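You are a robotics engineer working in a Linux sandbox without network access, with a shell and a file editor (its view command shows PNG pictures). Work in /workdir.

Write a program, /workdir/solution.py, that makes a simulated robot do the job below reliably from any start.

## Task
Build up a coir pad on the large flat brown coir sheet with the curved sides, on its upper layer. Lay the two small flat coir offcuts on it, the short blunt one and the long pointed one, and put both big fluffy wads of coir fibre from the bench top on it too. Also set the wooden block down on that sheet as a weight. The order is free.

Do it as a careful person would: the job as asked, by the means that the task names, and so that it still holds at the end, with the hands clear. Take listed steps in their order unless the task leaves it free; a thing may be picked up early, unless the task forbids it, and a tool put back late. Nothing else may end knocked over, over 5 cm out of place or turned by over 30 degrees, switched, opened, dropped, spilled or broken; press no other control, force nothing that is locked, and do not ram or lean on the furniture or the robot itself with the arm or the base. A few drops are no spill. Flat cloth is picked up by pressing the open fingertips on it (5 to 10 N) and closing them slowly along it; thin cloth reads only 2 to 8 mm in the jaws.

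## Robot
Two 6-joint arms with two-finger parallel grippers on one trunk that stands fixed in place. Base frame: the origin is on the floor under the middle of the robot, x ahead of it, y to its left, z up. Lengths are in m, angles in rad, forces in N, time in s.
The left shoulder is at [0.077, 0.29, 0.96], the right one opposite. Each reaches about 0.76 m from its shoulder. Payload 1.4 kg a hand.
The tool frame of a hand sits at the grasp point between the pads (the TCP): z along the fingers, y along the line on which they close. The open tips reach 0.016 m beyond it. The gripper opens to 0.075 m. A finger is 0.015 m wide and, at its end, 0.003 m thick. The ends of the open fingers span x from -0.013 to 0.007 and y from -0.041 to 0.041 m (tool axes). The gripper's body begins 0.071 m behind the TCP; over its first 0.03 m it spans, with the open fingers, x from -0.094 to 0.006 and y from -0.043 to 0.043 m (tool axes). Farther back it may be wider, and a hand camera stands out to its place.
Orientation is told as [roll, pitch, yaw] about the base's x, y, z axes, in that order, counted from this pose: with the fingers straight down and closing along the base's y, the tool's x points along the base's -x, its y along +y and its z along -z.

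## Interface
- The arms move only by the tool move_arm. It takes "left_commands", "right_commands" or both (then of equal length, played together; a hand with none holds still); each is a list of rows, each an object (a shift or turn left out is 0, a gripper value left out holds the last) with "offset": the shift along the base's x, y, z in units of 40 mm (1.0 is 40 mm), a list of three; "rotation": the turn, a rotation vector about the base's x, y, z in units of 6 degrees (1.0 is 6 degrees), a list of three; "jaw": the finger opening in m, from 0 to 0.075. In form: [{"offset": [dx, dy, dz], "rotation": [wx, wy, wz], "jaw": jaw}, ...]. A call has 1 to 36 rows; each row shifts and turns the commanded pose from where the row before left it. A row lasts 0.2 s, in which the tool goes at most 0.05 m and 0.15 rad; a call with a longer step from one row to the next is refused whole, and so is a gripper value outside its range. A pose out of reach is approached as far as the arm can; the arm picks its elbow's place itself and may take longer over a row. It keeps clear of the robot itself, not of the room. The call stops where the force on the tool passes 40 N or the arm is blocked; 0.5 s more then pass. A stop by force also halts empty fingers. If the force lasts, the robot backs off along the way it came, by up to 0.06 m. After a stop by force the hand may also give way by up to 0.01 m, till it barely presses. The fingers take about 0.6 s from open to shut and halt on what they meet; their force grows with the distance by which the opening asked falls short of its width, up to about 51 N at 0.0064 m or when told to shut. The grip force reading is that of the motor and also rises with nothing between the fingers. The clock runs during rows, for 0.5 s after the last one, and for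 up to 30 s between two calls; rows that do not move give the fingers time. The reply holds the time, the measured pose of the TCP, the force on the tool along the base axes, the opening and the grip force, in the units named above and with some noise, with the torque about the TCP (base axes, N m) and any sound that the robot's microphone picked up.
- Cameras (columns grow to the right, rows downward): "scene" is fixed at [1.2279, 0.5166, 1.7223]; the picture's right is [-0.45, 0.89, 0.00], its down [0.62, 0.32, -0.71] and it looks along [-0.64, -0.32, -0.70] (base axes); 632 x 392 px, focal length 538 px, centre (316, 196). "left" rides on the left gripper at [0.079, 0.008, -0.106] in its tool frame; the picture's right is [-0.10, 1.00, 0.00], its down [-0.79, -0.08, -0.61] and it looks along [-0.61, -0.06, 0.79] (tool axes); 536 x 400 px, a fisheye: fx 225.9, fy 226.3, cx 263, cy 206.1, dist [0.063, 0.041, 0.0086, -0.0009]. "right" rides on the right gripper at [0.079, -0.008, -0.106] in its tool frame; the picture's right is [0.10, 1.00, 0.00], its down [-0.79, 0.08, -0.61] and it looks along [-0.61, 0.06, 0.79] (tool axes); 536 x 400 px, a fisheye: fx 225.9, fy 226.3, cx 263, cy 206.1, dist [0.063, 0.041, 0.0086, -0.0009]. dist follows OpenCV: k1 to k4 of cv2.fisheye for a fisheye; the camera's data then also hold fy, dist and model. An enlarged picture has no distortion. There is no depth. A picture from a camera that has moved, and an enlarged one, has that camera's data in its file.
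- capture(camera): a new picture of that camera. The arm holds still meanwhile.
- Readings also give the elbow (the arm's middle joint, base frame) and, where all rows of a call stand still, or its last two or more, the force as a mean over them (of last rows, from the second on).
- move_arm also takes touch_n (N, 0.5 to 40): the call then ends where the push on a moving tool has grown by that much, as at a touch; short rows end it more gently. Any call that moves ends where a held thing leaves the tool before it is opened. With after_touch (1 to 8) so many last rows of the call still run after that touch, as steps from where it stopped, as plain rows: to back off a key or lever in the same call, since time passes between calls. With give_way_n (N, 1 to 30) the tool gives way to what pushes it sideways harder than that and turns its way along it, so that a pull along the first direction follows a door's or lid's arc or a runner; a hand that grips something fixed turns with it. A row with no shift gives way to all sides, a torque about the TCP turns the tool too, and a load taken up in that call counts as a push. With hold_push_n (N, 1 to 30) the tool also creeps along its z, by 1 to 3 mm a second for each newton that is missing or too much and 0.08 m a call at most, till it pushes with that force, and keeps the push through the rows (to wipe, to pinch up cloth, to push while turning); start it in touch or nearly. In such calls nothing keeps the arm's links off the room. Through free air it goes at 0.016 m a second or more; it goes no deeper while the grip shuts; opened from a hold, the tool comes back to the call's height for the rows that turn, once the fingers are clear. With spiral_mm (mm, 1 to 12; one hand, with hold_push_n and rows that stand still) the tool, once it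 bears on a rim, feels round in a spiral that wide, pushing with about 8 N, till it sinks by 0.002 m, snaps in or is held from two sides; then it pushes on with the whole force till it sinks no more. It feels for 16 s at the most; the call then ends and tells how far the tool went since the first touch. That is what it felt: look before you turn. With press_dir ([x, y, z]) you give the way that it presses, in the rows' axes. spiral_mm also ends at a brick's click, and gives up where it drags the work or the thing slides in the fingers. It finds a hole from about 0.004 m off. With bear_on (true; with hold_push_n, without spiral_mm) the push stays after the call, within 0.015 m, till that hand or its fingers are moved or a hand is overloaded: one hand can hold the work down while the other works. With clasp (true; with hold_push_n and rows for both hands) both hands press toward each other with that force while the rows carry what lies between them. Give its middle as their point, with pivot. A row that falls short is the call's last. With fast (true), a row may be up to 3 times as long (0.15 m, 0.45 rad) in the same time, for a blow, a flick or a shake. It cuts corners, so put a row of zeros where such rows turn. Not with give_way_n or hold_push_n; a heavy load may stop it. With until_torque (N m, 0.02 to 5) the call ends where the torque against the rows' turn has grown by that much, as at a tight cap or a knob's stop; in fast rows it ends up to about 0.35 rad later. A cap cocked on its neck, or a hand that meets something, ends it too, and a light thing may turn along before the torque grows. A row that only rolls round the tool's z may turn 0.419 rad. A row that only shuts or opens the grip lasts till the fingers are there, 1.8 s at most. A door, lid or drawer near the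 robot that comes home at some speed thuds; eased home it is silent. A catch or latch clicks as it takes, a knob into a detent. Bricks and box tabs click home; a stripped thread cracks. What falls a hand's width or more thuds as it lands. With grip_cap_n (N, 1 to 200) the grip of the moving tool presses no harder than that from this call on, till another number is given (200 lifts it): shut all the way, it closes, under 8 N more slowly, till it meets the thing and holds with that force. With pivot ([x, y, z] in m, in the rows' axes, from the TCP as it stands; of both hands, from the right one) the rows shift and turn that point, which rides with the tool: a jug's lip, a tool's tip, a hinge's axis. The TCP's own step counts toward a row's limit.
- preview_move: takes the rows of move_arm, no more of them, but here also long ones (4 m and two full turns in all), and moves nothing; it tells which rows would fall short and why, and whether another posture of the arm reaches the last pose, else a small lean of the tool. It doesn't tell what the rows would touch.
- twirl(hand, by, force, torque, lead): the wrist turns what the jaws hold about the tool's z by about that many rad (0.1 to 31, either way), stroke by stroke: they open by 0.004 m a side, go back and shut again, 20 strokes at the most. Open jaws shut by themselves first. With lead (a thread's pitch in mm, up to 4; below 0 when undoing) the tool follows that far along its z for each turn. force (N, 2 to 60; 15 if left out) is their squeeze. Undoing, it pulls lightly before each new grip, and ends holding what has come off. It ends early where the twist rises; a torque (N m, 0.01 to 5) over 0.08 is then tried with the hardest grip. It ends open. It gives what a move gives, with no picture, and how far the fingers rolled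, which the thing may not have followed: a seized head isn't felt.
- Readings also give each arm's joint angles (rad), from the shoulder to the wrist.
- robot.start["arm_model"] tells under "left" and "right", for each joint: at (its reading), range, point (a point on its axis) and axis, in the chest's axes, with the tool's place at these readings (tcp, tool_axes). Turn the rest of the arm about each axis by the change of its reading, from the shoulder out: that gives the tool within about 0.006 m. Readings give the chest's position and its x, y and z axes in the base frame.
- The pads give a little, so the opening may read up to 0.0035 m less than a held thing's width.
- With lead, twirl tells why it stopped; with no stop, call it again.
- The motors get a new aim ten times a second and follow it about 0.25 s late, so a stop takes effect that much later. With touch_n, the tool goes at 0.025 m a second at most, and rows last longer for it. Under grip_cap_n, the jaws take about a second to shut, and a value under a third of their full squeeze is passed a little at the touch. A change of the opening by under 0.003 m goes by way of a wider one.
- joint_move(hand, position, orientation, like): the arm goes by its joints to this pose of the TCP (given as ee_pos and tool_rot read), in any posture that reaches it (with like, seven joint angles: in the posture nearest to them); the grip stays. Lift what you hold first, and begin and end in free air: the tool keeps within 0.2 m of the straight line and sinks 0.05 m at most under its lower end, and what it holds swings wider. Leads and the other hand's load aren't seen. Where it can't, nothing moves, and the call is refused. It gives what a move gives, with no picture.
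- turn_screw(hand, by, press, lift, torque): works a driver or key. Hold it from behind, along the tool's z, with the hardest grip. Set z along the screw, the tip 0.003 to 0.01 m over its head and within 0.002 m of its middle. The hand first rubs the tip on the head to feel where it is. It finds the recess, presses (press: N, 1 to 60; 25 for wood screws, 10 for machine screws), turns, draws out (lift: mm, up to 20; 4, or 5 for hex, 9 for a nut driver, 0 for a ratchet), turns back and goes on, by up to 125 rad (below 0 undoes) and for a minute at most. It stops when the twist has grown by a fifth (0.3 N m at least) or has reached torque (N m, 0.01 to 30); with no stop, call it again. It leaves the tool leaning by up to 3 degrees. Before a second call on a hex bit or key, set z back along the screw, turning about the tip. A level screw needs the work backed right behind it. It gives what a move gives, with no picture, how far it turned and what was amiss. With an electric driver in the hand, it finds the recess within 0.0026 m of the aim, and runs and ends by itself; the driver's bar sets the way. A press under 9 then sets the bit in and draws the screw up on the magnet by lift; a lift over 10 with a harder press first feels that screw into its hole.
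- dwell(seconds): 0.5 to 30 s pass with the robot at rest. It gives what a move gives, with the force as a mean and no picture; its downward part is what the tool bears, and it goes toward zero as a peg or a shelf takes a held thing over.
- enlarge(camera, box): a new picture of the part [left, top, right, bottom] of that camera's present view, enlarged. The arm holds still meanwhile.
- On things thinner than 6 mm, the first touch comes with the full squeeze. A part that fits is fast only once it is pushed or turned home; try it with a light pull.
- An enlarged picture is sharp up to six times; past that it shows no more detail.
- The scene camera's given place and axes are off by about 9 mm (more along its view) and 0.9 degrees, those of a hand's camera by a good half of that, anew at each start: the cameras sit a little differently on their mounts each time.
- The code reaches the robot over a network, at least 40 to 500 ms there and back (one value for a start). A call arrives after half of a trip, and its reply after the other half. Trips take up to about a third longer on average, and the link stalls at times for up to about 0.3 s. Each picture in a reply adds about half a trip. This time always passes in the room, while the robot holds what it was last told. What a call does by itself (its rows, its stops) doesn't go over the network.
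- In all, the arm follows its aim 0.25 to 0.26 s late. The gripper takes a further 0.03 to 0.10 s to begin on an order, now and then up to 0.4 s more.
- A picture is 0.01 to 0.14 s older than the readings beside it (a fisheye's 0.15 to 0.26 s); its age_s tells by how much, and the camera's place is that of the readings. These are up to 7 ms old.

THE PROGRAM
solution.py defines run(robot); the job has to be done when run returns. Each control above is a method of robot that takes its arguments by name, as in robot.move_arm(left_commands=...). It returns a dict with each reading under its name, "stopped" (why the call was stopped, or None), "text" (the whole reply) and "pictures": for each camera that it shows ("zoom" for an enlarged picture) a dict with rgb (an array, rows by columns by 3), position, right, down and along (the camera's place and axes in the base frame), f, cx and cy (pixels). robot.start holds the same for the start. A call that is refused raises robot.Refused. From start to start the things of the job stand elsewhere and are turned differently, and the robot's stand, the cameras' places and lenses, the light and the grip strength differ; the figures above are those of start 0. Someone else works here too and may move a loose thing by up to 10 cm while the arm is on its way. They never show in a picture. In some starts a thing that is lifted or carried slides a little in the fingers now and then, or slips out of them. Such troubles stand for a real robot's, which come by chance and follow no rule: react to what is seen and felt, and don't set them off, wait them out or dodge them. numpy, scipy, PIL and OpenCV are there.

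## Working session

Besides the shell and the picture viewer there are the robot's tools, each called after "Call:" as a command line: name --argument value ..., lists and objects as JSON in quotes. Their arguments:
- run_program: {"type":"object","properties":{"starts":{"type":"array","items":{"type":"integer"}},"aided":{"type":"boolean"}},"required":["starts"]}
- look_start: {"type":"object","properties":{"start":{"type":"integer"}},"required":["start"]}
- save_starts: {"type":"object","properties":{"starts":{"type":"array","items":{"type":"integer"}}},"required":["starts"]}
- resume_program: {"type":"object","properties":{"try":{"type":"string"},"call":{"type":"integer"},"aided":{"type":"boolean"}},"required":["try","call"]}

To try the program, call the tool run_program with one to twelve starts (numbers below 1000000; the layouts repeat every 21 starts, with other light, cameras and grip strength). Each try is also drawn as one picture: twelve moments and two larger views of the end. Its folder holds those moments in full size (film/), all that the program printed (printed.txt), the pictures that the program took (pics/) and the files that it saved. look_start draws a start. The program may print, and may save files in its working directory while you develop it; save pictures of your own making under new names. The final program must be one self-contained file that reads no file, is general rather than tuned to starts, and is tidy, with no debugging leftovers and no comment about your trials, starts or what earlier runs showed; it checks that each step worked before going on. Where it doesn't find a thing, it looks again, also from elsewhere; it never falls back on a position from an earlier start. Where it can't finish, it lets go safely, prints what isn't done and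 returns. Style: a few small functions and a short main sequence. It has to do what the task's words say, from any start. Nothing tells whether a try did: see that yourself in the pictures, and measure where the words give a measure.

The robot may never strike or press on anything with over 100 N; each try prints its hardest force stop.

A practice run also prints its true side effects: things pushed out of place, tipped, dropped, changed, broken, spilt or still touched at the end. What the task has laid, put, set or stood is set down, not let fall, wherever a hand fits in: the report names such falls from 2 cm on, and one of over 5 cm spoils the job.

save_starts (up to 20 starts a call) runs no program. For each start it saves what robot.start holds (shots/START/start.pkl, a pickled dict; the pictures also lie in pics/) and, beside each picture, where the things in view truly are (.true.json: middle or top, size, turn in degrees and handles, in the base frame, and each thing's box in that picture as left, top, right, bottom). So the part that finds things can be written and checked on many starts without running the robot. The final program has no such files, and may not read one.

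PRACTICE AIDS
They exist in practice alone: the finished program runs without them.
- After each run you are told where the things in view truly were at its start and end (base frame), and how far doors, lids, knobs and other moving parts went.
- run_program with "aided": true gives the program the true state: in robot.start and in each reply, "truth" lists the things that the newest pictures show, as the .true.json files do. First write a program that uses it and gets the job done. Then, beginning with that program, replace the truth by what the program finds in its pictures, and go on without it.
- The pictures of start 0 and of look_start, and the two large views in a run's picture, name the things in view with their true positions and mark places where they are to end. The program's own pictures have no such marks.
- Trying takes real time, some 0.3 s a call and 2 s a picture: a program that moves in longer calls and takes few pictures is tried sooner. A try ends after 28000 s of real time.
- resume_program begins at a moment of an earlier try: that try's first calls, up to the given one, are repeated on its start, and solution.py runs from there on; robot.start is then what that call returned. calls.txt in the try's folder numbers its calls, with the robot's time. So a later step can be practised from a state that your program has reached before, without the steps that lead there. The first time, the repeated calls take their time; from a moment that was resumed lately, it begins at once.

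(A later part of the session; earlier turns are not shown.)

View /workdir/view/t.png

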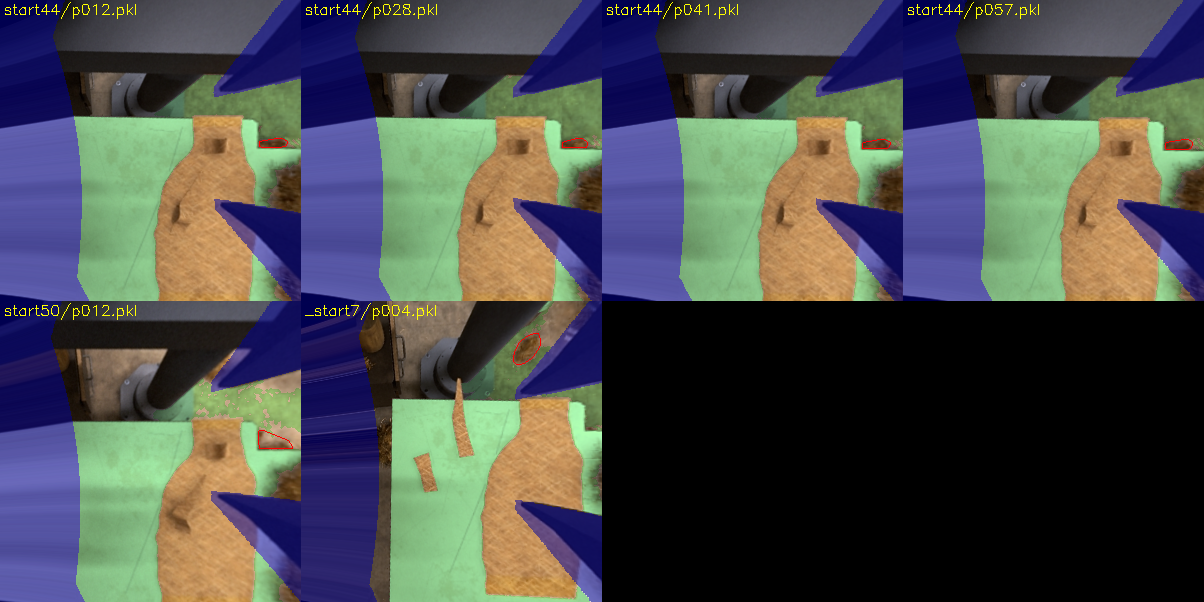

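```bash
cd /workdir && cat build.sh && wc -l src/*.py && cat src/a_arm.py src/b_cam.py
```

```text
#!/bin/bash
# build.sh final | build.sh dbg [extra file]
cd /workdir; cat src/[a-z]_*.py > solution.py
[ "$1" = dbg ] && cat src/dbg.py $2 >> solution.py
python -m py_compile solution.py
  240 src/a_arm.py
  156 src/b_cam.py
  206 src/c_find.py
  152 src/d_offcut.py
   58 src/dbg.py
  201 src/e_wad.py
   82 src/f_main.py
 1095 total
"""Build up a coir pad: two offcuts, two wads and a wooden block go on the large sheet."""
import itertools
from collections import namedtuple

import cv2
import numpy as np
from scipy import ndimage, optimize
from scipy.spatial.transform import Rotation as Rot

BENCH = 0.75    # height of the bench top
TIP = 0.016     # reach of the fingertips beyond the TCP
OPEN = 0.075    # widest opening of the fingers
CLEAR = 0.11    # height at which an empty hand passes over everything
TRIES = 10      # how often a step is tried
UP = np.array([0.0, 0.0, 1.0])
FINGERTIP = np.array([0.002, 0.0015, 0.016])    # in tool axes, from the finger's pad
FINGER = np.array([[0.005, -0.002, 0.018], [0.005, 0.005, 0.018], [-0.008, 0.048, -0.05],
                   [-0.02, 0.05, -0.07], [-0.05, -0.003, -0.06], [-0.03, -0.003, -0.05]])
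HAND = np.array([[0, 0.04, 0.012, 0.004], [-0.008, 0.04, -0.01, 0.008], [-0.02, 0.04, -0.035, 0.012],
                 [0, -0.04, 0.012, 0.004], [-0.008, -0.04, -0.01, 0.008], [-0.02, -0.04, -0.035, 0.012],
                 [0.079, 0, -0.106, 0.035]])    # balls round the open fingers and the camera
SHEET = np.array([[-189, 65], [-187, -35], [-119, -35], [-78, -70], [-40, -92], [60, -106], [140, -104],
                  [207, -97], [214, 83], [141, 92], [60, 95], [-68, 92], [-103, 73], [-152, 62]]) / 1000
UPPER_LAYER = np.clip(SHEET, -0.17, 0.17).astype(np.float32)
BLOCK = np.array([0.11, 0.058, 0.04])
CORNERS = np.array([[-0.5, 0.5], [-0.5, -0.5], [0.5, -0.5], [0.5, 0.5]])

Pose = namedtuple("Pose", "xy angle")    # a place on the bench and a heading in degrees
Patch = namedtuple("Patch", "xy angle points")    # a pose with the points of a shape in its own axes

# Where things are to end, and where to look for them, in the sheet's axes.
POINTED_GOAL = Pose([0.008, -0.064], -10)
BLUNT_GOAL = Pose([-0.132, 0.013], 90)
NEAR_WAD_GOAL = Pose([-0.066, 0.015], 90)
FAR_WAD_GOAL = Pose([0.122, 0.008], -80)
BLOCK_GOAL = Pose([0.018, 0.022], -80)
OFFCUT_SPOTS = [[-0.07, -0.19], [-0.12, -0.12], [0.05, -0.25], [-0.08, -0.3], [0.1, -0.12]]
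WAD_SPOTS = [[0.05, 0.2], [0.0, 0.04], [-0.04, 0.28], [0.15, 0.1], [0.15, 0.3]]
BLOCK_SPOTS = [[0.08, 0.38], [-0.05, 0.45], [0.2, 0.3], [0.03, 0.12], [0.15, 0.52]]


class Failed(Exception):
    """A step did not work."""


# ---------------------------------------------------------------- geometry

def turned(xy, angle):
    c, s = np.cos(np.radians(angle)), np.sin(np.radians(angle))
    return np.asarray(xy, float) @ np.array([[c, s], [-s, c]])


def heading(xy):
    return np.degrees(np.arctan2(xy[1], xy[0]))


def wrap(angle, period=360):
    return (angle + period / 2) % period - period / 2


def world(pose, xy):
    return pose.xy + turned(xy, pose.angle)


def local(pose, xy):
    return turned(xy - pose.xy, -pose.angle)


def on(pose, inner):
    return Pose(world(pose, inner.xy), pose.angle + inner.angle)


def above(xy, height):
    return np.array([xy[0], xy[1], BENCH + height])


def attitude(yaw, pitch=0, roll=0):
    """Turn of a hand from fingers down; pitch swings the fingers ahead, roll to the left."""
    return Rot.from_euler("ZXY", [yaw, roll, -pitch], degrees=True)


def tool_axes(rot):
    return rot.as_matrix() * [-1, 1, -1]


# ---------------------------------------------------------------- arms

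class Arm:
    """One arm with its camera. Poses are corrected for the tilt of the wrist."""

    def __init__(self, robot, side):
        self.robot, self.side, self.reading = robot, side, robot.start
        self.sign = 1 if side == "left" else -1
        self.shoulder = np.array([0.06, 0.3 * self.sign, 0.96])
        self.sag = np.zeros(3)      # true tilt less read tilt, about the arm's own axes
        self.mount = np.zeros(3)    # shift of the camera on its mount, in tool axes
        self.lift = 0.0             # true height less read height
        self.load = None            # least opening of the fingers while they hold a thing

    def read(self, name):
        return np.array(self.reading[f"{self.side}_{name}"], float)

    def bearing(self, point):
        return heading(point[:2] - self.shoulder[:2])

    def tilt(self, pos):
        return Rot.from_rotvec(attitude(self.bearing(pos)).apply(self.sag))

    @property
    def pos(self):
        return self.read("ee_pos") + UP * self.lift

    @property
    def rot(self):
        return self.tilt(self.pos) * Rot.from_euler("xyz", self.read("tool_rot"))

    @property
    def gap(self):
        return float(self.read("finger_gap"))

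    def reaches(self, pos, rot):
        """Whether a pose is within the arm's length and its wrist's range, and clear of the trunk."""
        x, _, z = tool_axes(self.tilt(pos).inv() * rot).T
        camera = pos + 0.079 * x - 0.106 * z
        wrist = pos - 0.0442 * x - 0.1664 * z - self.shoulder
        out = np.append(wrist[:2] / np.linalg.norm(wrist[:2]), 0)
        lean = np.arctan2(z @ out, -z[2])
        ahead, rise = wrist @ out - 0.02 - 0.074 * np.sin(lean), wrist[2] + 0.074 * np.cos(lean)
        span = np.hypot(ahead, rise)
        if not 0.12 < span < 0.502 or camera[0] < 0.195 and camera[2] < 1.0:
            return False
        forearm = np.arctan2(rise, ahead) - np.arccos((span**2 - 0.00604) / (0.5046 * span))
        front = out * np.cos(lean) + UP * np.sin(lean)
        spin = np.arctan2(np.cross(front, x) @ z, -front @ x)
        return abs(1.33 - lean + forearm) < 1.48 and abs(spin) < 1.97

    def leans(self, point, rot, most):
        """An attitude leaning ever farther out from the shoulder."""
        axis = np.append(turned([0, -1], self.bearing(point)), 0)
        return (Rot.from_rotvec(axis * lean, degrees=True) * rot for lean in range(0, most + 1, 3))

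    def eased(self, pos, rot):
        return next((lean for lean in self.leans(pos, rot, 21) if self.reaches(pos, lean)), rot)

    def play(self, rows, **options):
        self.reading = self.robot.move_arm(**{f"{self.side}_commands": rows}, **options)

    def check(self):
        stopped = self.reading["stopped"]
        if self.load and self.gap < self.load:
            self.load = None
            raise Failed("it is not in the fingers")
        if stopped and "left the tool" not in stopped:
            raise Failed(stopped)

    def move(self, pos, rot, jaw=None, within=0.004, step=0.03):
        """Go straight to a pose, and make up for what the soft joints leave."""
        for _ in range(4):
            start, end = (r.as_euler("ZXY") for r in (self.rot, rot))
            shift = pos - self.pos
            count = max(np.linalg.norm(shift) / step, np.abs(end - start).sum() / 0.13)
            count = int(np.ceil(count + 1e-6))
            path = Rot.from_euler("ZXY", np.linspace(start, end, count + 1))
            path = Rot.concatenate([path[0]] + [self.eased(self.pos + shift * n / count, path[n])
                                                for n in range(1, count)] + [rot])
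            turns = (path[1:] * path[:-1].inv()).as_rotvec(degrees=True)
            grip = {} if jaw is None else {"jaw": jaw}
            self.play([{"offset": (shift / count / 0.04).tolist(), "rotation": (turn / 6).tolist(),
                        **grip} for turn in turns[:36]])
            self.check()
            if np.linalg.norm(pos - self.pos) < within and (rot * self.rot.inv()).magnitude() < 0.06:
                return
        if np.linalg.norm(pos - self.pos) > within + 0.02:
            raise Failed(f"the {self.side} hand did not get to its place")

    def via(self, pos, rot, **options):
        self.move(pos, self.eased(pos, rot), within=0.02, **options)

    def rise(self, height, **options):
        if self.pos[2] < BENCH + height - 0.01:
            self.via(above(self.pos, height), self.rot, **options)

    def travel(self, pos, rot, **options):
        """Go to a pose by a way that passes over everything on the bench."""
        self.rise(CLEAR)
        if pos[2] < BENCH + CLEAR - 0.02:
            self.via(above(pos, CLEAR), rot, jaw=options.get("jaw"))
        self.move(pos, rot, **options)

    def park(self):
        self.travel(np.array([0.28, 0.4 * self.sign, 0.97]), attitude(0), within=0.03)

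    def press(self, force, rows):
        self.play(rows, hold_push_n=force, press_dir=[0, 0, -1])

    def stroke(self, force, gap):
        """Move the fingertips slowly to an opening while they press down."""
        for _ in range(3):
            if self.gap > gap + 0.005:
                self.press(force, jaw_rows(self.gap, gap, int((self.gap - gap) / 0.0028)))

    def grip(self, force, least):
        self.play([{"jaw": 0}] * 3, grip_cap_n=force)
        self.load = max(least, self.gap - 0.015)
        self.check()

    def release(self, opening=OPEN, shift=0 * UP):
        """Open the fingers slowly, while the hand shifts."""
        self.load = None
        rows = jaw_rows(self.gap, max(opening, self.gap), 8)
        self.play([dict(row, offset=(shift / 8 / 0.04).tolist()) for row in rows], grip_cap_n=200)

    def leaning(self, point, yaw, back=0.0):
        """The most upright reachable pose that points at a place from some way back."""
        for rot in self.leans(point, attitude(yaw), 60):
            pos = point + rot.apply(UP) * back
            if self.reaches(pos, rot):
                return pos, rot
        raise Failed(f"out of the {self.side} arm's reach")

    def picture(self):
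        """A picture from this hand, with the camera's corrected place."""
        self.reading = self.robot.dwell(seconds=0.5)
        pic = dict(self.robot.capture(camera=self.side)["pictures"][self.side])
        tilt, axes = self.tilt(self.pos), tool_axes(self.rot)
        pic["position"] = self.pos + tilt.apply(pic["position"] - self.read("ee_pos")) + axes @ self.mount
        for key in ("right", "down", "along"):
            pic[key] = tilt.apply(pic[key])
        pic["hand"] = self.pos, axes, self.gap
        return pic

    def look(self, xy, yaw, back):
        self.travel(*self.leaning(above(xy, 0), yaw, back), jaw=OPEN, within=0.02)
        return self.picture()


def jaw_rows(start, end, count):
    return [{"jaw": float(gap)} for gap in np.clip(np.linspace(start, end, count + 1)[1:], 0, OPEN)]


# ---------------------------------------------------------------- cameras

def camera_axes(pic):
    return np.array([pic["right"], pic["down"], pic["along"]], float)


def project(pic, points):
    """Pixels (column, row) at which a camera sees points of the base frame."""
    x, y, z = np.moveaxis((points - np.array(pic["position"])) @ camera_axes(pic).T, -1, 0)
    if pic.get("model") == "fisheye":
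        radius = np.hypot(x, y) + 1e-9
        angle = np.arctan2(radius, z)
        scale = angle * np.polyval([*pic["dist"][::-1], 1], angle**2) / radius
    else:
        scale = 1 / np.maximum(z, 1e-6)
    return np.stack([pic["cx"] + pic["f"] * scale * x,
                     pic["cy"] + pic.get("fy", pic["f"]) * scale * y], -1) - 0.5


def finger_points(pic, side, points):
    """Points of one finger, given in tool axes from its pad, in the base frame."""
    pos, axes, gap = pic["hand"]
    return pos + (np.add(points, [0, gap / 2, 0]) * [1, side, 1]) @ axes.T


def clear_pixels(pic):
    """Mask of the pixels that show the room rather than the hand or the rim of the lens."""
    clear = np.ones(pic["rgb"].shape[:2], np.uint8)
    if "hand" in pic:
        rows, cols = np.indices(clear.shape)
        clear[np.hypot(cols - pic["cx"], rows - pic["cy"]) > 1.2 * pic["f"]] = 0
        for side in (-1, 1):
            outline = project(pic, finger_points(pic, side, FINGER)).astype(np.int32)
            cv2.fillConvexPoly(clear, cv2.convexHull(outline), 0)
            clear[outline[-1, 1]:] = 0
    return clear


class View:
    """A picture redrawn from straight above, for a level plane at some height over the bench."""

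    def __init__(self, pic, centre, half, cell=0.002, height=0.0):
        self.pic, self.cell, self.height = pic, cell, height
        self.origin = np.asarray(centre[:2]) - half
        size = int(2 * half / cell) + 1
        self.xy = self.origin + cell * np.moveaxis(np.indices((size, size)), 0, -1)
        pixels = project(pic, np.dstack([self.xy, np.full((size, size), BENCH + height)]))
        pixels = np.clip(pixels, -9, 9999).astype(np.float32)
        clear = clear_pixels(pic)
        self.seen = cv2.remap(clear, pixels, None, cv2.INTER_NEAREST) > 0
        colours = pic["rgb"][clear > 0]
        pale = colours.min(1)
        white = np.median(colours[pale >= np.percentile(pale, 88)], 0)
        self.rgb = cv2.remap((pic["rgb"] / white).astype(np.float32), pixels, None,
                             cv2.INTER_LINEAR, borderMode=cv2.BORDER_REPLICATE)
        self.red, self.green, self.blue = np.moveaxis(self.rgb, -1, 0)
        self.warmth = (self.red - self.blue) / (self.red + self.blue + 0.05)
        self.brown = np.clip((self.warmth - 0.17) / 0.1, -1, 1) * self.seen
        self.bare = self.seen & (self.warmth < 0.17) & (self.blue > 0.35)

    def cells(self, xy):
        return ((xy - self.origin) / self.cell)[..., ::-1]

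    def inside(self, outline):
        mask = np.zeros(self.seen.shape, np.uint8)
        return cv2.fillPoly(mask, [np.round(self.cells(outline)).astype(np.int32)], 1) > 0

    def sample(self, values, xy):
        return ndimage.map_coordinates(values, ((xy - self.origin) / self.cell).T, order=1)

    def grown(self, mask, length):
        """A mask widened by a length, or narrowed if that is negative."""
        if length < 0:
            return ~self.grown(~mask, -length)
        return cv2.distanceTransform((~mask).astype(np.uint8), cv2.DIST_L2, 5) * self.cell <= length

    def patches(self, mask, least, most):
        """The connected parts of a mask whose area lies in a range."""
        parts, _ = ndimage.label(mask)
        areas = np.bincount(parts.ravel()) * self.cell**2
        return [parts == n for n, area in enumerate(areas) if n and least < area < most]

    def smooth(self, values, length):
        """Local mean over what is in sight."""
        blur = lambda a: cv2.GaussianBlur(a.astype(np.float32), (0, 0), length / self.cell)
        return blur(values * self.seen) / (blur(self.seen) + 1e-3)


def fingertip_pixels(pics):
    """The two fingertips: the topmost points of what stays dark in all the pictures."""
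    light = np.max([pic["rgb"][..., 0] / np.percentile(pic["rgb"][..., 0], 90) for pic in pics], 0)
    dark = ndimage.binary_opening(ndimage.gaussian_filter(light, 0.7) < 0.58, np.ones((3, 2)))
    tips = []
    for side in (-1, 1):
        col, row = project(pics[0], finger_points(pics[0], side, FINGERTIP)).astype(int)
        parts, _ = ndimage.label(dark[row - 30:row + 45, col - 35:col + 35])
        finger = np.bincount(parts[-1], minlength=2)[1:].argmax() + 1
        rows, cols = np.nonzero(parts == finger)
        if not len(rows) or rows[0] == 0:
            raise Failed("the fingertips are not to be seen")
        tips.append([col - 35 + cols[rows <= rows[0] + 2].mean(), row - 30 + rows[0]])
    return np.array(tips)


def mount_error(pics):
    """How far a hand's camera sits from its given place, judged by the fingertips."""
    pic, seen = pics[0], fingertip_pixels(pics)
    tips = np.array([finger_points(pic, side, FINGERTIP) for side in (-1, 1)])

    def misfit(shift):
        return np.append(project(pic, tips - pic["hand"][1] @ shift) - seen, shift / 0.003)

    return optimize.least_squares(misfit, np.zeros(3), x_scale=0.003).x


def grain_matches(pics, centre):
    """Places in the sheet's grain that two pictures both show, as each of them sees them."""
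    sift, places, marks = cv2.SIFT_create(contrastThreshold=0.006), [], []
    for pic in pics:
        view = View(pic, centre, 0.22, 0.001)
        grey = np.clip(128 * view.green / (view.smooth(view.green, 0.01) + 0.01), 0, 255)
        coir = ndimage.binary_erosion(view.seen & (view.warmth > 0.2) & (view.red > 0.5), iterations=3)
        points, found = sift.detectAndCompute(grey.astype(np.uint8), coir.astype(np.uint8))
        if len(points) < 30:
            raise Failed("the sheet's grain is not to be seen")
        places.append(view.origin + view.cell * np.array([p.pt[::-1] for p in points]))
        marks.append(found)
    pairs = np.array([(places[0][a.queryIdx], places[1][a.trainIdx])
                      for a, b in cv2.BFMatcher().knnMatch(*marks, 2) if a.distance < 0.8 * b.distance])
    if len(pairs) >= 25:
        pairs = pairs[cv2.findHomography(pairs[:, 0], pairs[:, 1], cv2.RANSAC, 0.0012)[1].ravel() > 0]
    if len(pairs) < 25:
        raise Failed("the pictures of the sheet do not match")
    return pairs[:, 0], pairs[:, 1]


def wrist_error(pics, centre):
    """The turn of the hand about its TCP that makes two pictures of the sheet agree."""
    places = grain_matches(pics, centre)

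    def landing(pic, seen, turn, shift):
        pos, turn = pic["hand"][0], Rot.from_rotvec(turn)
        eye = pos + shift + turn.apply(pic["position"] - pos)
        rays = turn.apply(np.insert(seen, 2, BENCH, 1) - pic["position"])
        return eye[:2] + rays[:, :2] * (BENCH - eye[2]) / rays[:, 2:]

    def misfit(x):
        turn, play, shift, lift = x[:3] * 0.1, x[3:6] * 0.01, x[6:9] * 0.002, UP * x[9] * 0.005
        first = landing(pics[0], places[0], turn - play, lift - shift)
        second = landing(pics[1], places[1], turn + play, lift + shift)
        size = np.linalg.det(np.cov(first.T) @ np.linalg.inv(np.cov(places[0].T))) ** 0.25
        return np.append((first - second) / (0.0005 * size), x)

    return optimize.least_squares(misfit, np.zeros(10)).x[:3] * 0.1
```

```bash
cd /workdir && cat src/c_find.py
```

```text
# ---------------------------------------------------------------- finding things

def best_match(view, score, outline, band):
    """The pose at which an outline has most score inside and least around it, and by how much."""
    half = int((np.linalg.norm(outline, axis=1).max() + band) / view.cell) + 1
    best = -np.inf, None
    for angle in range(-180, 180, 6):
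        shape = np.zeros((2 * half + 1, 2 * half + 1), np.uint8)
        corners = np.round(turned(outline, angle)[:, ::-1] / view.cell + half).astype(np.int32)
        shape = cv2.fillPoly(shape, [corners], 1) > 0
        ring = view.grown(shape, band) & ~shape
        fit = cv2.filter2D(score.astype(np.float32), -1, shape / shape.sum() - ring / ring.sum(),
                           borderType=cv2.BORDER_CONSTANT)
        if fit.max() > best[0]:
            best = fit.max(), Pose(view.xy.reshape(-1, 2)[fit.argmax()], angle)
    return best


def fit_edges(view, outline_of, start, steps):
    """The parameters that lay an anticlockwise outline on the edges of something brown."""
    def misfit(x, brown, width):
        corners = outline_of(start + x * steps)
        sides = np.roll(corners, -1, 0) - corners
        lengths = np.linalg.norm(sides, axis=1) + 1e-9
        points = corners + np.linspace(0.05, 0.95, 10)[:, None, None] * sides
        inward = turned(sides, 90) / lengths[:, None] * width
        inner, outer = (view.sample(brown, (points + way).reshape(-1, 2)) for way in (inward, -inward))
        return np.average((outer - inner).reshape(10, -1).mean(0), weights=lengths)

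    x = np.zeros(len(start))
    for width in (0.006, 0.002):
        brown = cv2.GaussianBlur(view.brown, (0, 0), width / view.cell)
        simplex = x + np.vstack([0 * x, np.eye(len(x))]) * width / 0.006
        x = optimize.minimize(misfit, x, (brown, width), "Nelder-Mead",
                              options={"initial_simplex": simplex, "xatol": 0.02}).x
    return start + x * steps


def find_sheet(pic, near, half):
    """The sheet's pose (headed to its broad end) and the scale at which it appears, or None."""
    view = View(pic, near, half, 0.005)
    quality, pose = best_match(view, view.brown, SHEET, 0.015)
    if quality < 1.0:
        return None
    x = fit_edges(View(pic, pose.xy, 0.28), lambda x: world(Pose(x[:2], x[2]), SHEET * x[3]),
                  np.array([*pose.xy, pose.angle, 1]), [0.006, 0.006, 3, 0.03])
    return Pose(x[:2], x[2]), x[3]


def patch_of(points):
    centre = points.mean(0)
    pose = Pose(centre, wrap(heading(np.linalg.eigh(np.cov(points.T))[1][:, 1]), 180))
    return Patch(*pose, local(pose, points))


def reversed_patch(patch):
    return Patch(patch.xy, wrap(patch.angle + 180), -patch.points)


def bare_bench(view):
    """Mask of the large pale areas."""
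    bench = np.zeros_like(view.seen)
    for mask in view.patches(view.grown(view.grown(view.bare, -0.002), 0.002), 0.001, np.inf):
        bench |= mask & (np.percentile(view.blue[mask], 75) > 0.7)
    return bench


def on_sheet(sheet, xy, margin=0.025):
    """Whether a place lies within the sheet's upper layer, by a margin."""
    return cv2.pointPolygonTest(UPPER_LAYER, local(sheet, xy).tolist(), True) > margin


def find_offcuts(pic, near, half, sheet):
    """Narrow coir-coloured strips on the bare bench, each headed to its broader end."""
    view = View(pic, near, half, 0.001 if half < 0.2 else 0.002)
    covered = view.grown(view.inside(world(sheet, SHEET)), 0.006)
    bench = bare_bench(view) | covered
    enclosed = view.grown(view.grown(bench, 0.03), -0.029) & ~covered
    coir = view.seen & enclosed & (view.smooth(view.warmth, 0.001) > 0.21) & (view.red > 0.3)
    strips = []
    for mask in view.patches(view.grown(view.grown(coir, -0.003), 0.003), 0.0008, 0.005):
        strip = patch_of(view.xy[mask])
        length, width = np.ptp(strip.points, axis=0)
        hue = np.median((view.red - view.green)[mask] / ((view.red - view.blue)[mask] + 1e-6))
        ring = view.grown(mask, 0.012) & ~view.grown(mask, 0.005) & ~covered
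        coir_like = 0.3 < hue < 0.62 and np.median(view.warmth[mask]) > 0.26
        strip_like = 0.018 < width < 0.05 and 0.04 < length < 0.19 and view.grown(mask, -0.008).any()
        paler = bench & (view.red > np.median(view.red[mask]))
        if coir_like and strip_like and paler[ring].mean() > 0.5 and view.seen[ring].mean() > 0.93:
            strips.append(strip if np.mean(strip.points[:, 0]**3) < 0 else reversed_patch(strip))
    return strips


def fluffy(view):
    """Mask of loose fibre: dark brown, and grainy in every direction."""
    down, across = np.gradient(cv2.GaussianBlur(np.log(view.red + 0.08), (0, 0), 0.7))
    a, b, c = (view.smooth(v, 0.006) for v in (down * down, across * across, down * across))
    grain = np.sqrt(np.maximum((a + b) / 2 - np.hypot((a - b) / 2, c), 0))
    light = view.smooth(view.red, 0.006)
    grain /= light + 0.2
    warm = view.seen & (view.smooth(view.warmth, 0.003) > 0.25) & (light > 0.27)
    strongest = view.smooth(grain * warm, 0.025)[view.grown(view.seen, -0.02)].max(initial=0)
    fibre = ndimage.binary_fill_holes(warm & (grain > np.clip(0.33 * strongest, 0.016, 0.028)))
    return view.grown(view.grown(fibre, -0.02), 0.02)


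def silhouette(view, block):
    """The outline that the block casts on the plane of a view."""
    eye = np.array(view.pic["position"])
    foot, drop = world(block, CORNERS * BLOCK[:2]) - eye[:2], eye[2] - BENCH
    corners = np.vstack([eye[:2] + foot * (drop - view.height) / (drop - z) for z in (0, BLOCK[2])])
    return corners[cv2.convexHull(corners.astype(np.float32), returnPoints=False).ravel()]


def find_wads(pic, near, half, sheet, blocks):
    """The big wads in a picture; two that touch are told apart."""
    view = View(pic, near, half, 0.002, 0.02)
    fibre, bench, wads = fluffy(view), bare_bench(view) | view.inside(world(sheet, SHEET)), []
    for block in blocks:
        fibre = view.grown(view.grown(fibre & ~view.inside(silhouette(view, block)), -0.02), 0.02)
    for mask in view.patches(fibre, 0.006, 0.065):
        points, ring = view.xy[mask], view.grown(mask, 0.035) & ~view.grown(mask, 0.01) & view.seen
        around = view.xy[ring & bench].astype(np.float32)
        if (len(around) <= 0.3 * ring.sum()
                or cv2.pointPolygonTest(cv2.convexHull(around), points.mean(0).tolist(), True) < 0.01):
            continue
        along = patch_of(points).points[:, 0]
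        if len(points) * view.cell**2 < 0.024 or np.ptp(along) < 0.25:
            wads.append(patch_of(points))
            continue
        counts, cuts = np.histogram(along, 12, tuple(np.percentile(along, [30, 70])))
        beyond = along > cuts[counts.argmin()]
        wads += [patch_of(points[beyond]), patch_of(points[~beyond])]
    return [wad for wad in wads if np.abs(wad.xy - near).max() < half - 0.07]


def fit_block(pic, block):
    """The pose of the block on the bare bench, from a close guess, and how well it fits."""
    view = View(pic, block.xy, 0.14, 0.002, BLOCK[2])
    x = fit_edges(view, lambda x: silhouette(view, Pose(x[:2], x[2])),
                  np.array([*block.xy, block.angle]), [0.005, 0.005, 5])
    block = Pose(x[:2], x[2])
    inside = view.inside(silhouette(view, block))
    return block, view.brown[inside].mean() - view.brown[view.grown(inside, 0.01) & ~inside].mean()


def find_block(pic, near, half, sheet):
    """The pose of the wooden block beside the sheet, in a list that is empty if it isn't there."""
    view = View(pic, near, half, 0.002, BLOCK[2] / 2)
    other = fluffy(view) | view.inside(world(sheet, SHEET)) | (view.warmth > 0.6)
    score = np.where(view.bare, view.brown, np.maximum(view.brown, 0) * ~other)
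    quality, pose = best_match(view, score, CORNERS * (BLOCK[:2] + 0.006), 0.02)
    return [fit_block(pic, pose)[0]] if quality > 1.25 else []


def relief(view):
    """The light and dark of a view at the scale of wood grain, from -1 to 1."""
    light = np.log(view.green + 0.03)
    return np.tanh((view.smooth(light, 0.0012) - view.smooth(light, 0.005)) / 0.15) * view.seen


def cut_out(view, values, pose, size):
    """The values within a rectangle, millimetre by millimetre in its own axes."""
    grid = np.stack(np.meshgrid(*[np.arange(-s / 2, s / 2, 0.001) for s in size], indexing="ij"), -1)
    return view.sample(values, world(pose, grid.reshape(-1, 2))).reshape(grid.shape[:2])


def block_grain(pic, block):
    view = View(pic, block.xy, 0.1, 0.001, BLOCK[2])
    return cut_out(view, relief(view), block, BLOCK[:2] - 0.016)


def find_grain(pic, near, half, grain):
    """The pose of the block, known by the grain of its top, in a list that may be empty."""
    shades = relief(View(pic, near, half, 0.001, BLOCK[2]))
    middle, least, found = (len(shades) - 1) / 2, 0.5 * np.sum(grain**2), []
    for angle in range(-180, 180, 3):
        turn = cv2.getRotationMatrix2D((middle, middle), -angle, 1)
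        misfit = cv2.matchTemplate(cv2.warpAffine(shades, turn, shades.shape), grain, cv2.TM_SQDIFF)
        if misfit.min() < least:
            cell = np.unravel_index(misfit.argmin(), misfit.shape) - (np.array(misfit.shape) - 1) / 2
            least, found = misfit.min(), [Pose(near + turned(cell * 0.001, angle), angle)]
    return found


def sheet_face(pic, sheet):
    """The brightness of the sheet in its own axes, and a mask of its upper layer."""
    view = View(pic, sheet.xy, 0.26, 0.001)
    inner = view.grown(view.inside(world(sheet, UPPER_LAYER)) & view.seen, -0.008)
    return [cut_out(view, values.astype(np.float32), sheet, (0.4, 0.24))
            for values in (np.log(view.green + 0.03), inner)]


def something_new(before, after):
    """Whether a later face of the sheet shows a thing on its upper layer that an earlier one doesn't."""
    def blur(values, width):
        return cv2.GaussianBlur(values * inner, (0, 0), width) / (cv2.GaussianBlur(inner, (0, 0), width) + 1e-3)

    (old, _), (new, inner) = before, after
    grey = [np.clip(128 + 400 * (face - blur(face, 12)), 0, 255).astype(np.uint8) for face in (new, old)]
    flow = cv2.calcOpticalFlowFarneback(*grey, None, 0.5, 3, 61, 3, 5, 1.1, 0)
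    old = ndimage.map_coordinates(old, np.indices(old.shape) + np.moveaxis(flow, -1, 0)[::-1], order=1)
    change = blur(abs(blur(new - old, 1.5) - blur(new - old, 12)), 5)
    return np.sum((change > 0.075) * inner) > 300
```

```bash
cd /workdir && cat src/d_offcut.py src/e_wad.py
```

```text
# ---------------------------------------------------------------- getting one's bearings

def first_sight(robot, arm):
    """The rough pose of the sheet, from the fixed camera or else from a hand's."""
    middle = np.array([0.45, 0.0])
    found = find_sheet(robot.capture(camera="scene")["pictures"]["scene"], middle, 0.5)
    for y in (0.0, -0.15, 0.1, -0.3):
        found = found or find_sheet(arm.look(middle + [0, y], -90 * arm.sign, 0.26), middle, 0.5)
    if found is None:
        raise Failed("the large sheet is not to be seen")
    return found[0]


def calibrate(arm, sheet):
    """Measure the errors of a hand's camera and wrist, from two pictures of the sheet."""
    for aside, back in ((0.04, 0.16), (0.06, 0.14), (0.02, 0.19)):
        pics = [arm.look(sheet.xy + [x, aside * arm.sign], -90 * arm.sign, back) for x in (-0.07, 0.08)]
        try:
            shift = mount_error(pics)
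            for pic in pics:
                pic["position"] += pic["hand"][1] @ shift
            turn = wrist_error(pics, sheet.xy)
        except Failed:
            continue
        if np.linalg.norm(shift) < 0.016 and np.linalg.norm(turn) < 0.22:
            arm.mount, arm.sag = shift, attitude(-arm.bearing(sheet.xy)).apply(turn)
            return


def view_sheet(arm, sheet):
    """Look at the whole sheet. Gives its pose, the picture, and the error of the hand's height."""
    for aside, back in ((0.0, 0.22), (0.04, 0.26), (-0.04, 0.26)):
        pic = arm.look(sheet.xy + [0, aside], -90 * arm.sign, back)
        found = find_sheet(pic, sheet.xy, 0.4)
        if found and abs(found[1] - 1) < 0.07:
            return found[0], pic, (pic["position"][2] - BENCH) * (1 / found[1] - 1)
    raise Failed("the large sheet is not to be seen")


def search(arm, sheet, spots, find):
    """Look at one spot after another, in the sheet's axes, and list what the first good look shows."""
    for spot in world(sheet, spots):
        found = find(arm.look(spot, -90 * arm.sign, 0.24), spot, 0.3)
        if found:
            return found
    return []


def choose(things, key):
    if not things:
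        raise Failed("it is not to be seen")
    return min(things, key=key)


def home_in(arm, thing, find, yaw_of, back):
    """Look at a thing from straight over it, and follow it if it has moved. Gives it and the picture."""
    for extra in (0, 0, 0.08, 0, 0, 0.12, 0, 0):
        yaw = yaw_of(thing)
        pic = arm.look(thing.xy, yaw, back + extra)
        found = find(pic, thing.xy, 0.18 + extra)
        if found:
            last, thing = thing, choose(found, lambda t: np.linalg.norm(t.xy - thing.xy))
            if not extra and np.linalg.norm(thing.xy - last.xy) < 0.025 and abs(wrap(yaw_of(thing) - yaw)) < 30:
                return thing, pic
    raise Failed("it was lost from sight")


# ---------------------------------------------------------------- offcuts

def is_pointed(strip):
    return np.ptp(strip.points[:, 0]) > 0.092


def pinch_line(strip):
    """The stretch of a strip's midline on which the fingertips go."""
    along, across = strip.points.T
    middle = max(along.max() - 0.047, (along.max() + along.min()) / 2)
    reach = min(0.03, 0.35 * np.ptp(along))
    ends = world(strip, [[x, across[abs(along - x) < 0.006].mean()] for x in (middle - reach, middle + reach)])
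    return Pose(ends.mean(0), heading(ends[1] - ends[0]))


def easiest_turn(arm, poses, turns):
    """Of some turns of the hand against a thing, the one that twists the wrist least."""
    return min(turns, key=lambda turn: max(abs(wrap(p.angle + turn - arm.bearing(p.xy))) for p in poses))


def level_fingertips(arm, force):
    """Roll the pressing hand till the load passes from one fingertip to the other; settle between."""
    yaw = arm.rot.as_euler("ZXY", degrees=True)[0]
    axis = attitude(yaw).apply([1, 0, 0])
    roll = lambda: arm.rot.as_euler("ZXY", degrees=True)[1]
    rolls, moments = [], []
    for _ in range(12):
        arm.press(force, [{"rotation": (-axis * 0.1).tolist()}] * 2)
        rolls.append(roll())
        moments.append(axis @ arm.read("moment"))
        if len(rolls) > 2 and min(moments[-2:]) > min(moments) + 0.8 * force * arm.gap:
            break
    else:
        raise Failed("the fingertips did not both come to bear")
    middle = (min(moments) + max(moments)) / 2
    n = np.flatnonzero(np.array(moments[:-1]) < middle)[-1]
    level = np.interp(middle, moments[n:n + 2], rolls[n:n + 2])
    for _ in range(3):
        arm.press(force, [{"rotation": (axis * (level - roll()) / 6).tolist()}, {}])


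def pinch(arm, xy, yaw, opening):
    """Press both fingertips on a strip and close them slowly, so that it rises in a loop."""
    rot = attitude(yaw, roll=3)
    xy = xy - turned([0.007, 0], yaw)               # the fingertips bear on their far corners
    xy = xy - turned([0.003, 0], arm.bearing(xy))    # a pressing hand creeps outward
    arm.move(above(xy, 0.06), rot, jaw=opening, within=0.02)
    arm.move(above(xy, TIP + 0.014), rot, within=0.002)
    arm.press(6, [{}] * 10)
    level_fingertips(arm, 6)
    arm.press(3, [{}] * 5)
    arm.stroke(3, 0.03)
    arm.stroke(3, 0)
    arm.grip(200, 0.0008)


def lay_offcut(arm, job):
    """Take the longest offcut that is on the bench to the sheet."""
    def turn(pose):
        return easiest_turn(arm, [pose, goal] if pointed else [pose], (90, -90))

    strip = choose(search(arm, job.sheet, OFFCUT_SPOTS, job.loose_offcuts), lambda s: -np.ptp(s.points[:, 0]))
    pointed = is_pointed(strip)
    goal = on(job.sheet, POINTED_GOAL if pointed else BLUNT_GOAL)
    strip, _ = home_in(arm, strip, job.loose_offcuts, lambda s: wrap(s.angle + turn(s)), 0.085)
    line = pinch_line(strip)
    pinch(arm, line.xy, wrap(line.angle + turn(strip)), min(OPEN, np.ptp(strip.points[:, 0]) - 0.008))
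    height, lead = (0.08, 0.02) if pointed else (0.055, 0.0)
    pos, rot = arm.leaning(above(goal.xy, 0.03), wrap(goal.angle + turn(strip if pointed else goal)))
    arm.rise(height, step=0.015)
    arm.via(above(world(goal, [-lead, 0]), height), rot, step=0.02)
    arm.move(pos, rot, step=0.012)
    arm.release(0.04)
    arm.rise(0.07, step=0.015)


def check_offcut(arm, job):
    face = sheet_face(job.survey(arm), job.sheet)
    if not something_new(job.face, face):
        raise Failed("it is not to be seen on the sheet")
    if job.number == 2 and search(arm, job.sheet, OFFCUT_SPOTS[:2], job.loose_offcuts):
        raise Failed("it is still on the bench")
    job.face = face


# ---------------------------------------------------------------- wads

def clear_of(blocks, pos, rot):
    """Whether the open fingers and the camera of a hand keep off the block."""
    points = pos + HAND[:, :3] @ tool_axes(rot).T
    for block in blocks:
        inside = np.column_stack([local(block, points[:, :2]), points[:, 2] - BENCH - BLOCK[2] / 2])
        if (np.linalg.norm(np.maximum(abs(inside) - BLOCK / 2, 0), axis=1) < HAND[:, 3]).any():
            return False
    return True


def rim_point(wad, way):
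    """The place just inside a wad's rim in some direction of its own axes."""
    along, across = turned(wad.points, -way).T
    return world(wad, turned([np.percentile(along[abs(across) < 0.015], 98) - 0.032, 0], way))


def rim_grip(arm, wad, way, side, blocks):
    """A pose with one finger on the wad and the other down beside its rim, or None."""
    xy = rim_point(wad, way)
    tilts = itertools.product(range(-8, 41, 4), (12, 17, 22, 27, 32))
    for pitch, roll in sorted(tilts, key=lambda tilt: np.hypot(tilt[0] - 20, 2 * (tilt[1] - 22))):
        rot = attitude(wad.angle + way + 90 * side, pitch, roll * side)
        pos = above(xy, OPEN / 2 * np.sin(np.radians(roll))) + rot.apply(UP) * TIP
        if arm.reaches(pos, rot) and clear_of(blocks, pos, rot):
            return pos, rot
    return None


def wad_plans(arm, job, wad, goal, way):
    """Pairs of poses in which to take a wad and to set it down, the best first."""
    if abs(wrap(wad.angle - goal.angle)) > 90:
        wad = reversed_patch(wad)
    inward = -turned([1, 0], arm.bearing(goal.xy))
    changes = sorted(itertools.product((0, 0.012, 0.024), range(-30, 31, 10)),
                     key=lambda change: 1000 * change[0] + abs(change[1]))
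    ways = sorted(way + np.array([0, 30, -30, 180, 60, -60, 90, -90]),
                  key=lambda way: on_sheet(job.sheet, rim_point(wad, way), -0.01))
    for way, side in itertools.product(ways, (-1, 1)):
        take = rim_grip(arm, wad, way, side, job.blocks)
        for (shift, turn), flip in itertools.product(changes, (0, 180)) if take else ():
            laid = Patch(goal.xy + inward * shift, goal.angle + turn + flip, wad.points)
            put = rim_grip(arm, laid, way, side, job.blocks)
            if put:
                yield take, put
                break


def take_wad(arm, pos, rot):
    creep = np.append(turned([0.006, 0], arm.bearing(pos)), 0)
    arm.travel(pos - creep + UP * 0.034, rot, jaw=OPEN)
    arm.press(8, [{}] * 20)
    arm.press(4, [{}] * 4)
    arm.stroke(4, 0.01)
    arm.grip(18, 0.0015)


def leave_wad(arm, pos, rot):
    """Set a wad down, and feel from a little higher up whether it still clings to the fingers."""
    across = tool_axes(rot)[:, 1]
    away = across * np.sign(across[2]) * [-1, -1, 1]    # toward the lower finger, and up
    for sideways in (0.01, 0.04, 0.07):
        arm.move(pos, rot, step=0.012, within=0.007)
        arm.release(0.055, away * 0.02)
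        arm.via(arm.pos + away * sideways + UP * 0.035, rot, jaw=OPEN, step=0.01)
        arm.play([{"jaw": 0}] * 3, grip_cap_n=18)
        if arm.gap < 0.0015:
            return
    raise Failed("it clings to the fingers")


def put_wad(arm, job):
    """Take the nearest wad that is on the bench to the free end of the sheet."""
    near_end_taken = any(local(job.sheet, wad.xy)[0] < 0.02 for wad in job.wads)
    goal, way = (FAR_WAD_GOAL, -90) if near_end_taken else (NEAR_WAD_GOAL, 0)
    job.blocks = search(arm, job.sheet, BLOCK_SPOTS, job.loose_block)
    wad = choose(search(arm, job.sheet, WAD_SPOTS, job.loose_wads), lambda w: local(job.sheet, w.xy)[0])
    wad, _ = home_in(arm, wad, job.loose_wads, lambda w: -60, 0.2)
    plans = list(itertools.islice(wad_plans(arm, job, wad, on(job.sheet, goal), way), job.tries // 2 + 1))
    if not plans:
        raise Failed("it is out of reach")
    take, (pos, rot) = plans[-1]
    take_wad(arm, *take)
    arm.rise(0.135, step=0.015)
    arm.via(above(pos, 0.135), rot, step=0.02)
    leave_wad(arm, pos + UP * 0.008, rot)


def check_wad(arm, job):
    wads = find_wads(job.survey(arm), job.sheet.xy, 0.3, job.sheet, job.blocks)
    job.wads = [wad for wad in wads if on_sheet(job.sheet, wad.xy)]
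    if len(job.wads) < job.number:
        raise Failed("it is not to be seen on the sheet")
    if job.number == 2 and search(arm, job.sheet, WAD_SPOTS[:1], job.loose_wads):
        raise Failed("it is still on the bench")


# ---------------------------------------------------------------- the block

def block_grip(arm, block, along, pitch, most_roll):
    """A pose with the fingers on the long sides of the block, or None."""
    for roll in sorted(range(-most_roll, most_roll + 1, 4), key=abs):
        rot = attitude(block.angle, pitch, roll)
        pos = above(world(block, [along, 0]), 0.012 + OPEN / 2 * abs(np.sin(np.radians(roll))))
        pos += rot.apply(UP) * TIP * [0, 0, 1]
        if arm.reaches(pos, rot) and arm.reaches(pos + UP * 0.045, rot):
            return pos, rot
    return None


def block_plan(arm, block, goal):
    """Poses in which to take the block and to set it down level, or None."""
    for most_roll, along in itertools.product((0, 12), (-0.005, -0.018, -0.03)):
        for pitch, flip, turn in itertools.product((24, 16, 32, 8, 0, 40), (0, 180), (0, 10)):
            take = block_grip(arm, Pose(block.xy, block.angle + flip), along, pitch, most_roll)
            put = take and block_grip(arm, Pose(goal.xy, goal.angle + turn), along, pitch, 0)
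            if put:
                return take, put
    return None


def block_goal(sheet, wads):
    """The place nearest the sheet's middle that the wads leave free."""
    def merit(x):
        room = min([abs(x - local(sheet, wad.xy)[0]) for wad in wads] + [0.105])
        return room - 0.2 * abs(x - BLOCK_GOAL.xy[0])

    return on(sheet, Pose([max(np.arange(-0.05, 0.11, 0.002), key=merit), BLOCK_GOAL.xy[1]], BLOCK_GOAL.angle))


def swing_round(arm, block):
    """Push the near end of a far block aside, so that it points more toward the shoulder."""
    bearing = arm.bearing(block.xy)
    skew = wrap(block.angle - bearing, 180)
    side, pivot = np.sign(skew), block.xy + turned([0.02, 0], bearing + skew)
    places = [pivot + turned([-0.06, -0.036 * side], bearing + skew + side * turn) for turn in (20, -10, -40)]
    path = [arm.leaning(above(xy, 0.018), bearing - 95 * side, TIP) for xy in places]
    arm.travel(*path[0], jaw=0)
    for pos, rot in path[1:] + path[1:2]:
        arm.move(pos, rot, step=0.008, within=0.008)
    arm.rise(CLEAR)


def block_offset(arm, block):
    """How far to the side of its supposed place the block appears from just over it."""
    seen, quality = fit_block(arm.picture(), block)
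    if quality < 0.8 or np.linalg.norm(seen.xy - block.xy) > 0.03 or abs(seen.angle - block.angle) > 12:
        raise Failed("it is no longer where it was")
    return np.append(turned([0, local(block, seen.xy)[1]], block.angle), 0)


def take_block(arm, pos, rot):
    arm.move(pos + UP * 0.034, rot, within=0.003)
    for _ in range(2):
        arm.move(pos, rot, step=0.01, within=0.03)
    if arm.pos[2] > pos[2] + 0.012:
        raise Failed("the fingers did not pass it")
    arm.grip(200, BLOCK[2] - 0.008)


def leave_block(arm, pos, rot):
    """Carry the block low, bring it in between the wads, and lower it till the sheet bears it."""
    height = arm.pos[2] - BENCH
    arm.rise(height + 0.035, step=0.012)
    arm.via(above(pos - 0.11 * rot.apply([1, 0, 0]), height + 0.035), rot, step=0.02)
    arm.move(above(pos, height + 0.035), rot, step=0.02)
    arm.move(above(pos, height + 0.01), rot, step=0.01, within=0.008)
    arm.press(3, [{}] * 10)
    arm.check()
    arm.release()
    arm.rise(CLEAR, step=0.015)


def set_block(arm, job):
    """Take the block to the middle of the sheet."""
    goal = block_goal(job.sheet, job.wads)
    block = choose(search(arm, job.sheet, BLOCK_SPOTS, job.loose_block), None)
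    block, pic = home_in(arm, block, job.loose_block, lambda b: arm.bearing(b.xy) - 60, 0.17)
    in_the_open = fit_block(pic, block)[1] > 1.4
    if in_the_open or job.grain is None:
        job.grain = block_grain(pic, block)
    plan = block_plan(arm, block, goal)
    if not plan:
        swing_round(arm, block)
        raise Failed("it is out of reach")
    (pos, rot), put = plan
    arm.travel(pos + UP * 0.045, rot, jaw=OPEN, within=0.003)
    if in_the_open and job.tries % 3 < 2:
        pos = pos + 0.6 * block_offset(arm, block)
    take_block(arm, pos, rot)
    leave_block(arm, *put)


def check_block(arm, job):
    pic = job.survey(arm)
    found = [] if job.grain is None else find_grain(pic, job.sheet.xy, 0.22, job.grain)
    if not found or not on_sheet(job.sheet, found[0].xy, 0.045):
        raise Failed("it is not to be seen on the sheet")
```

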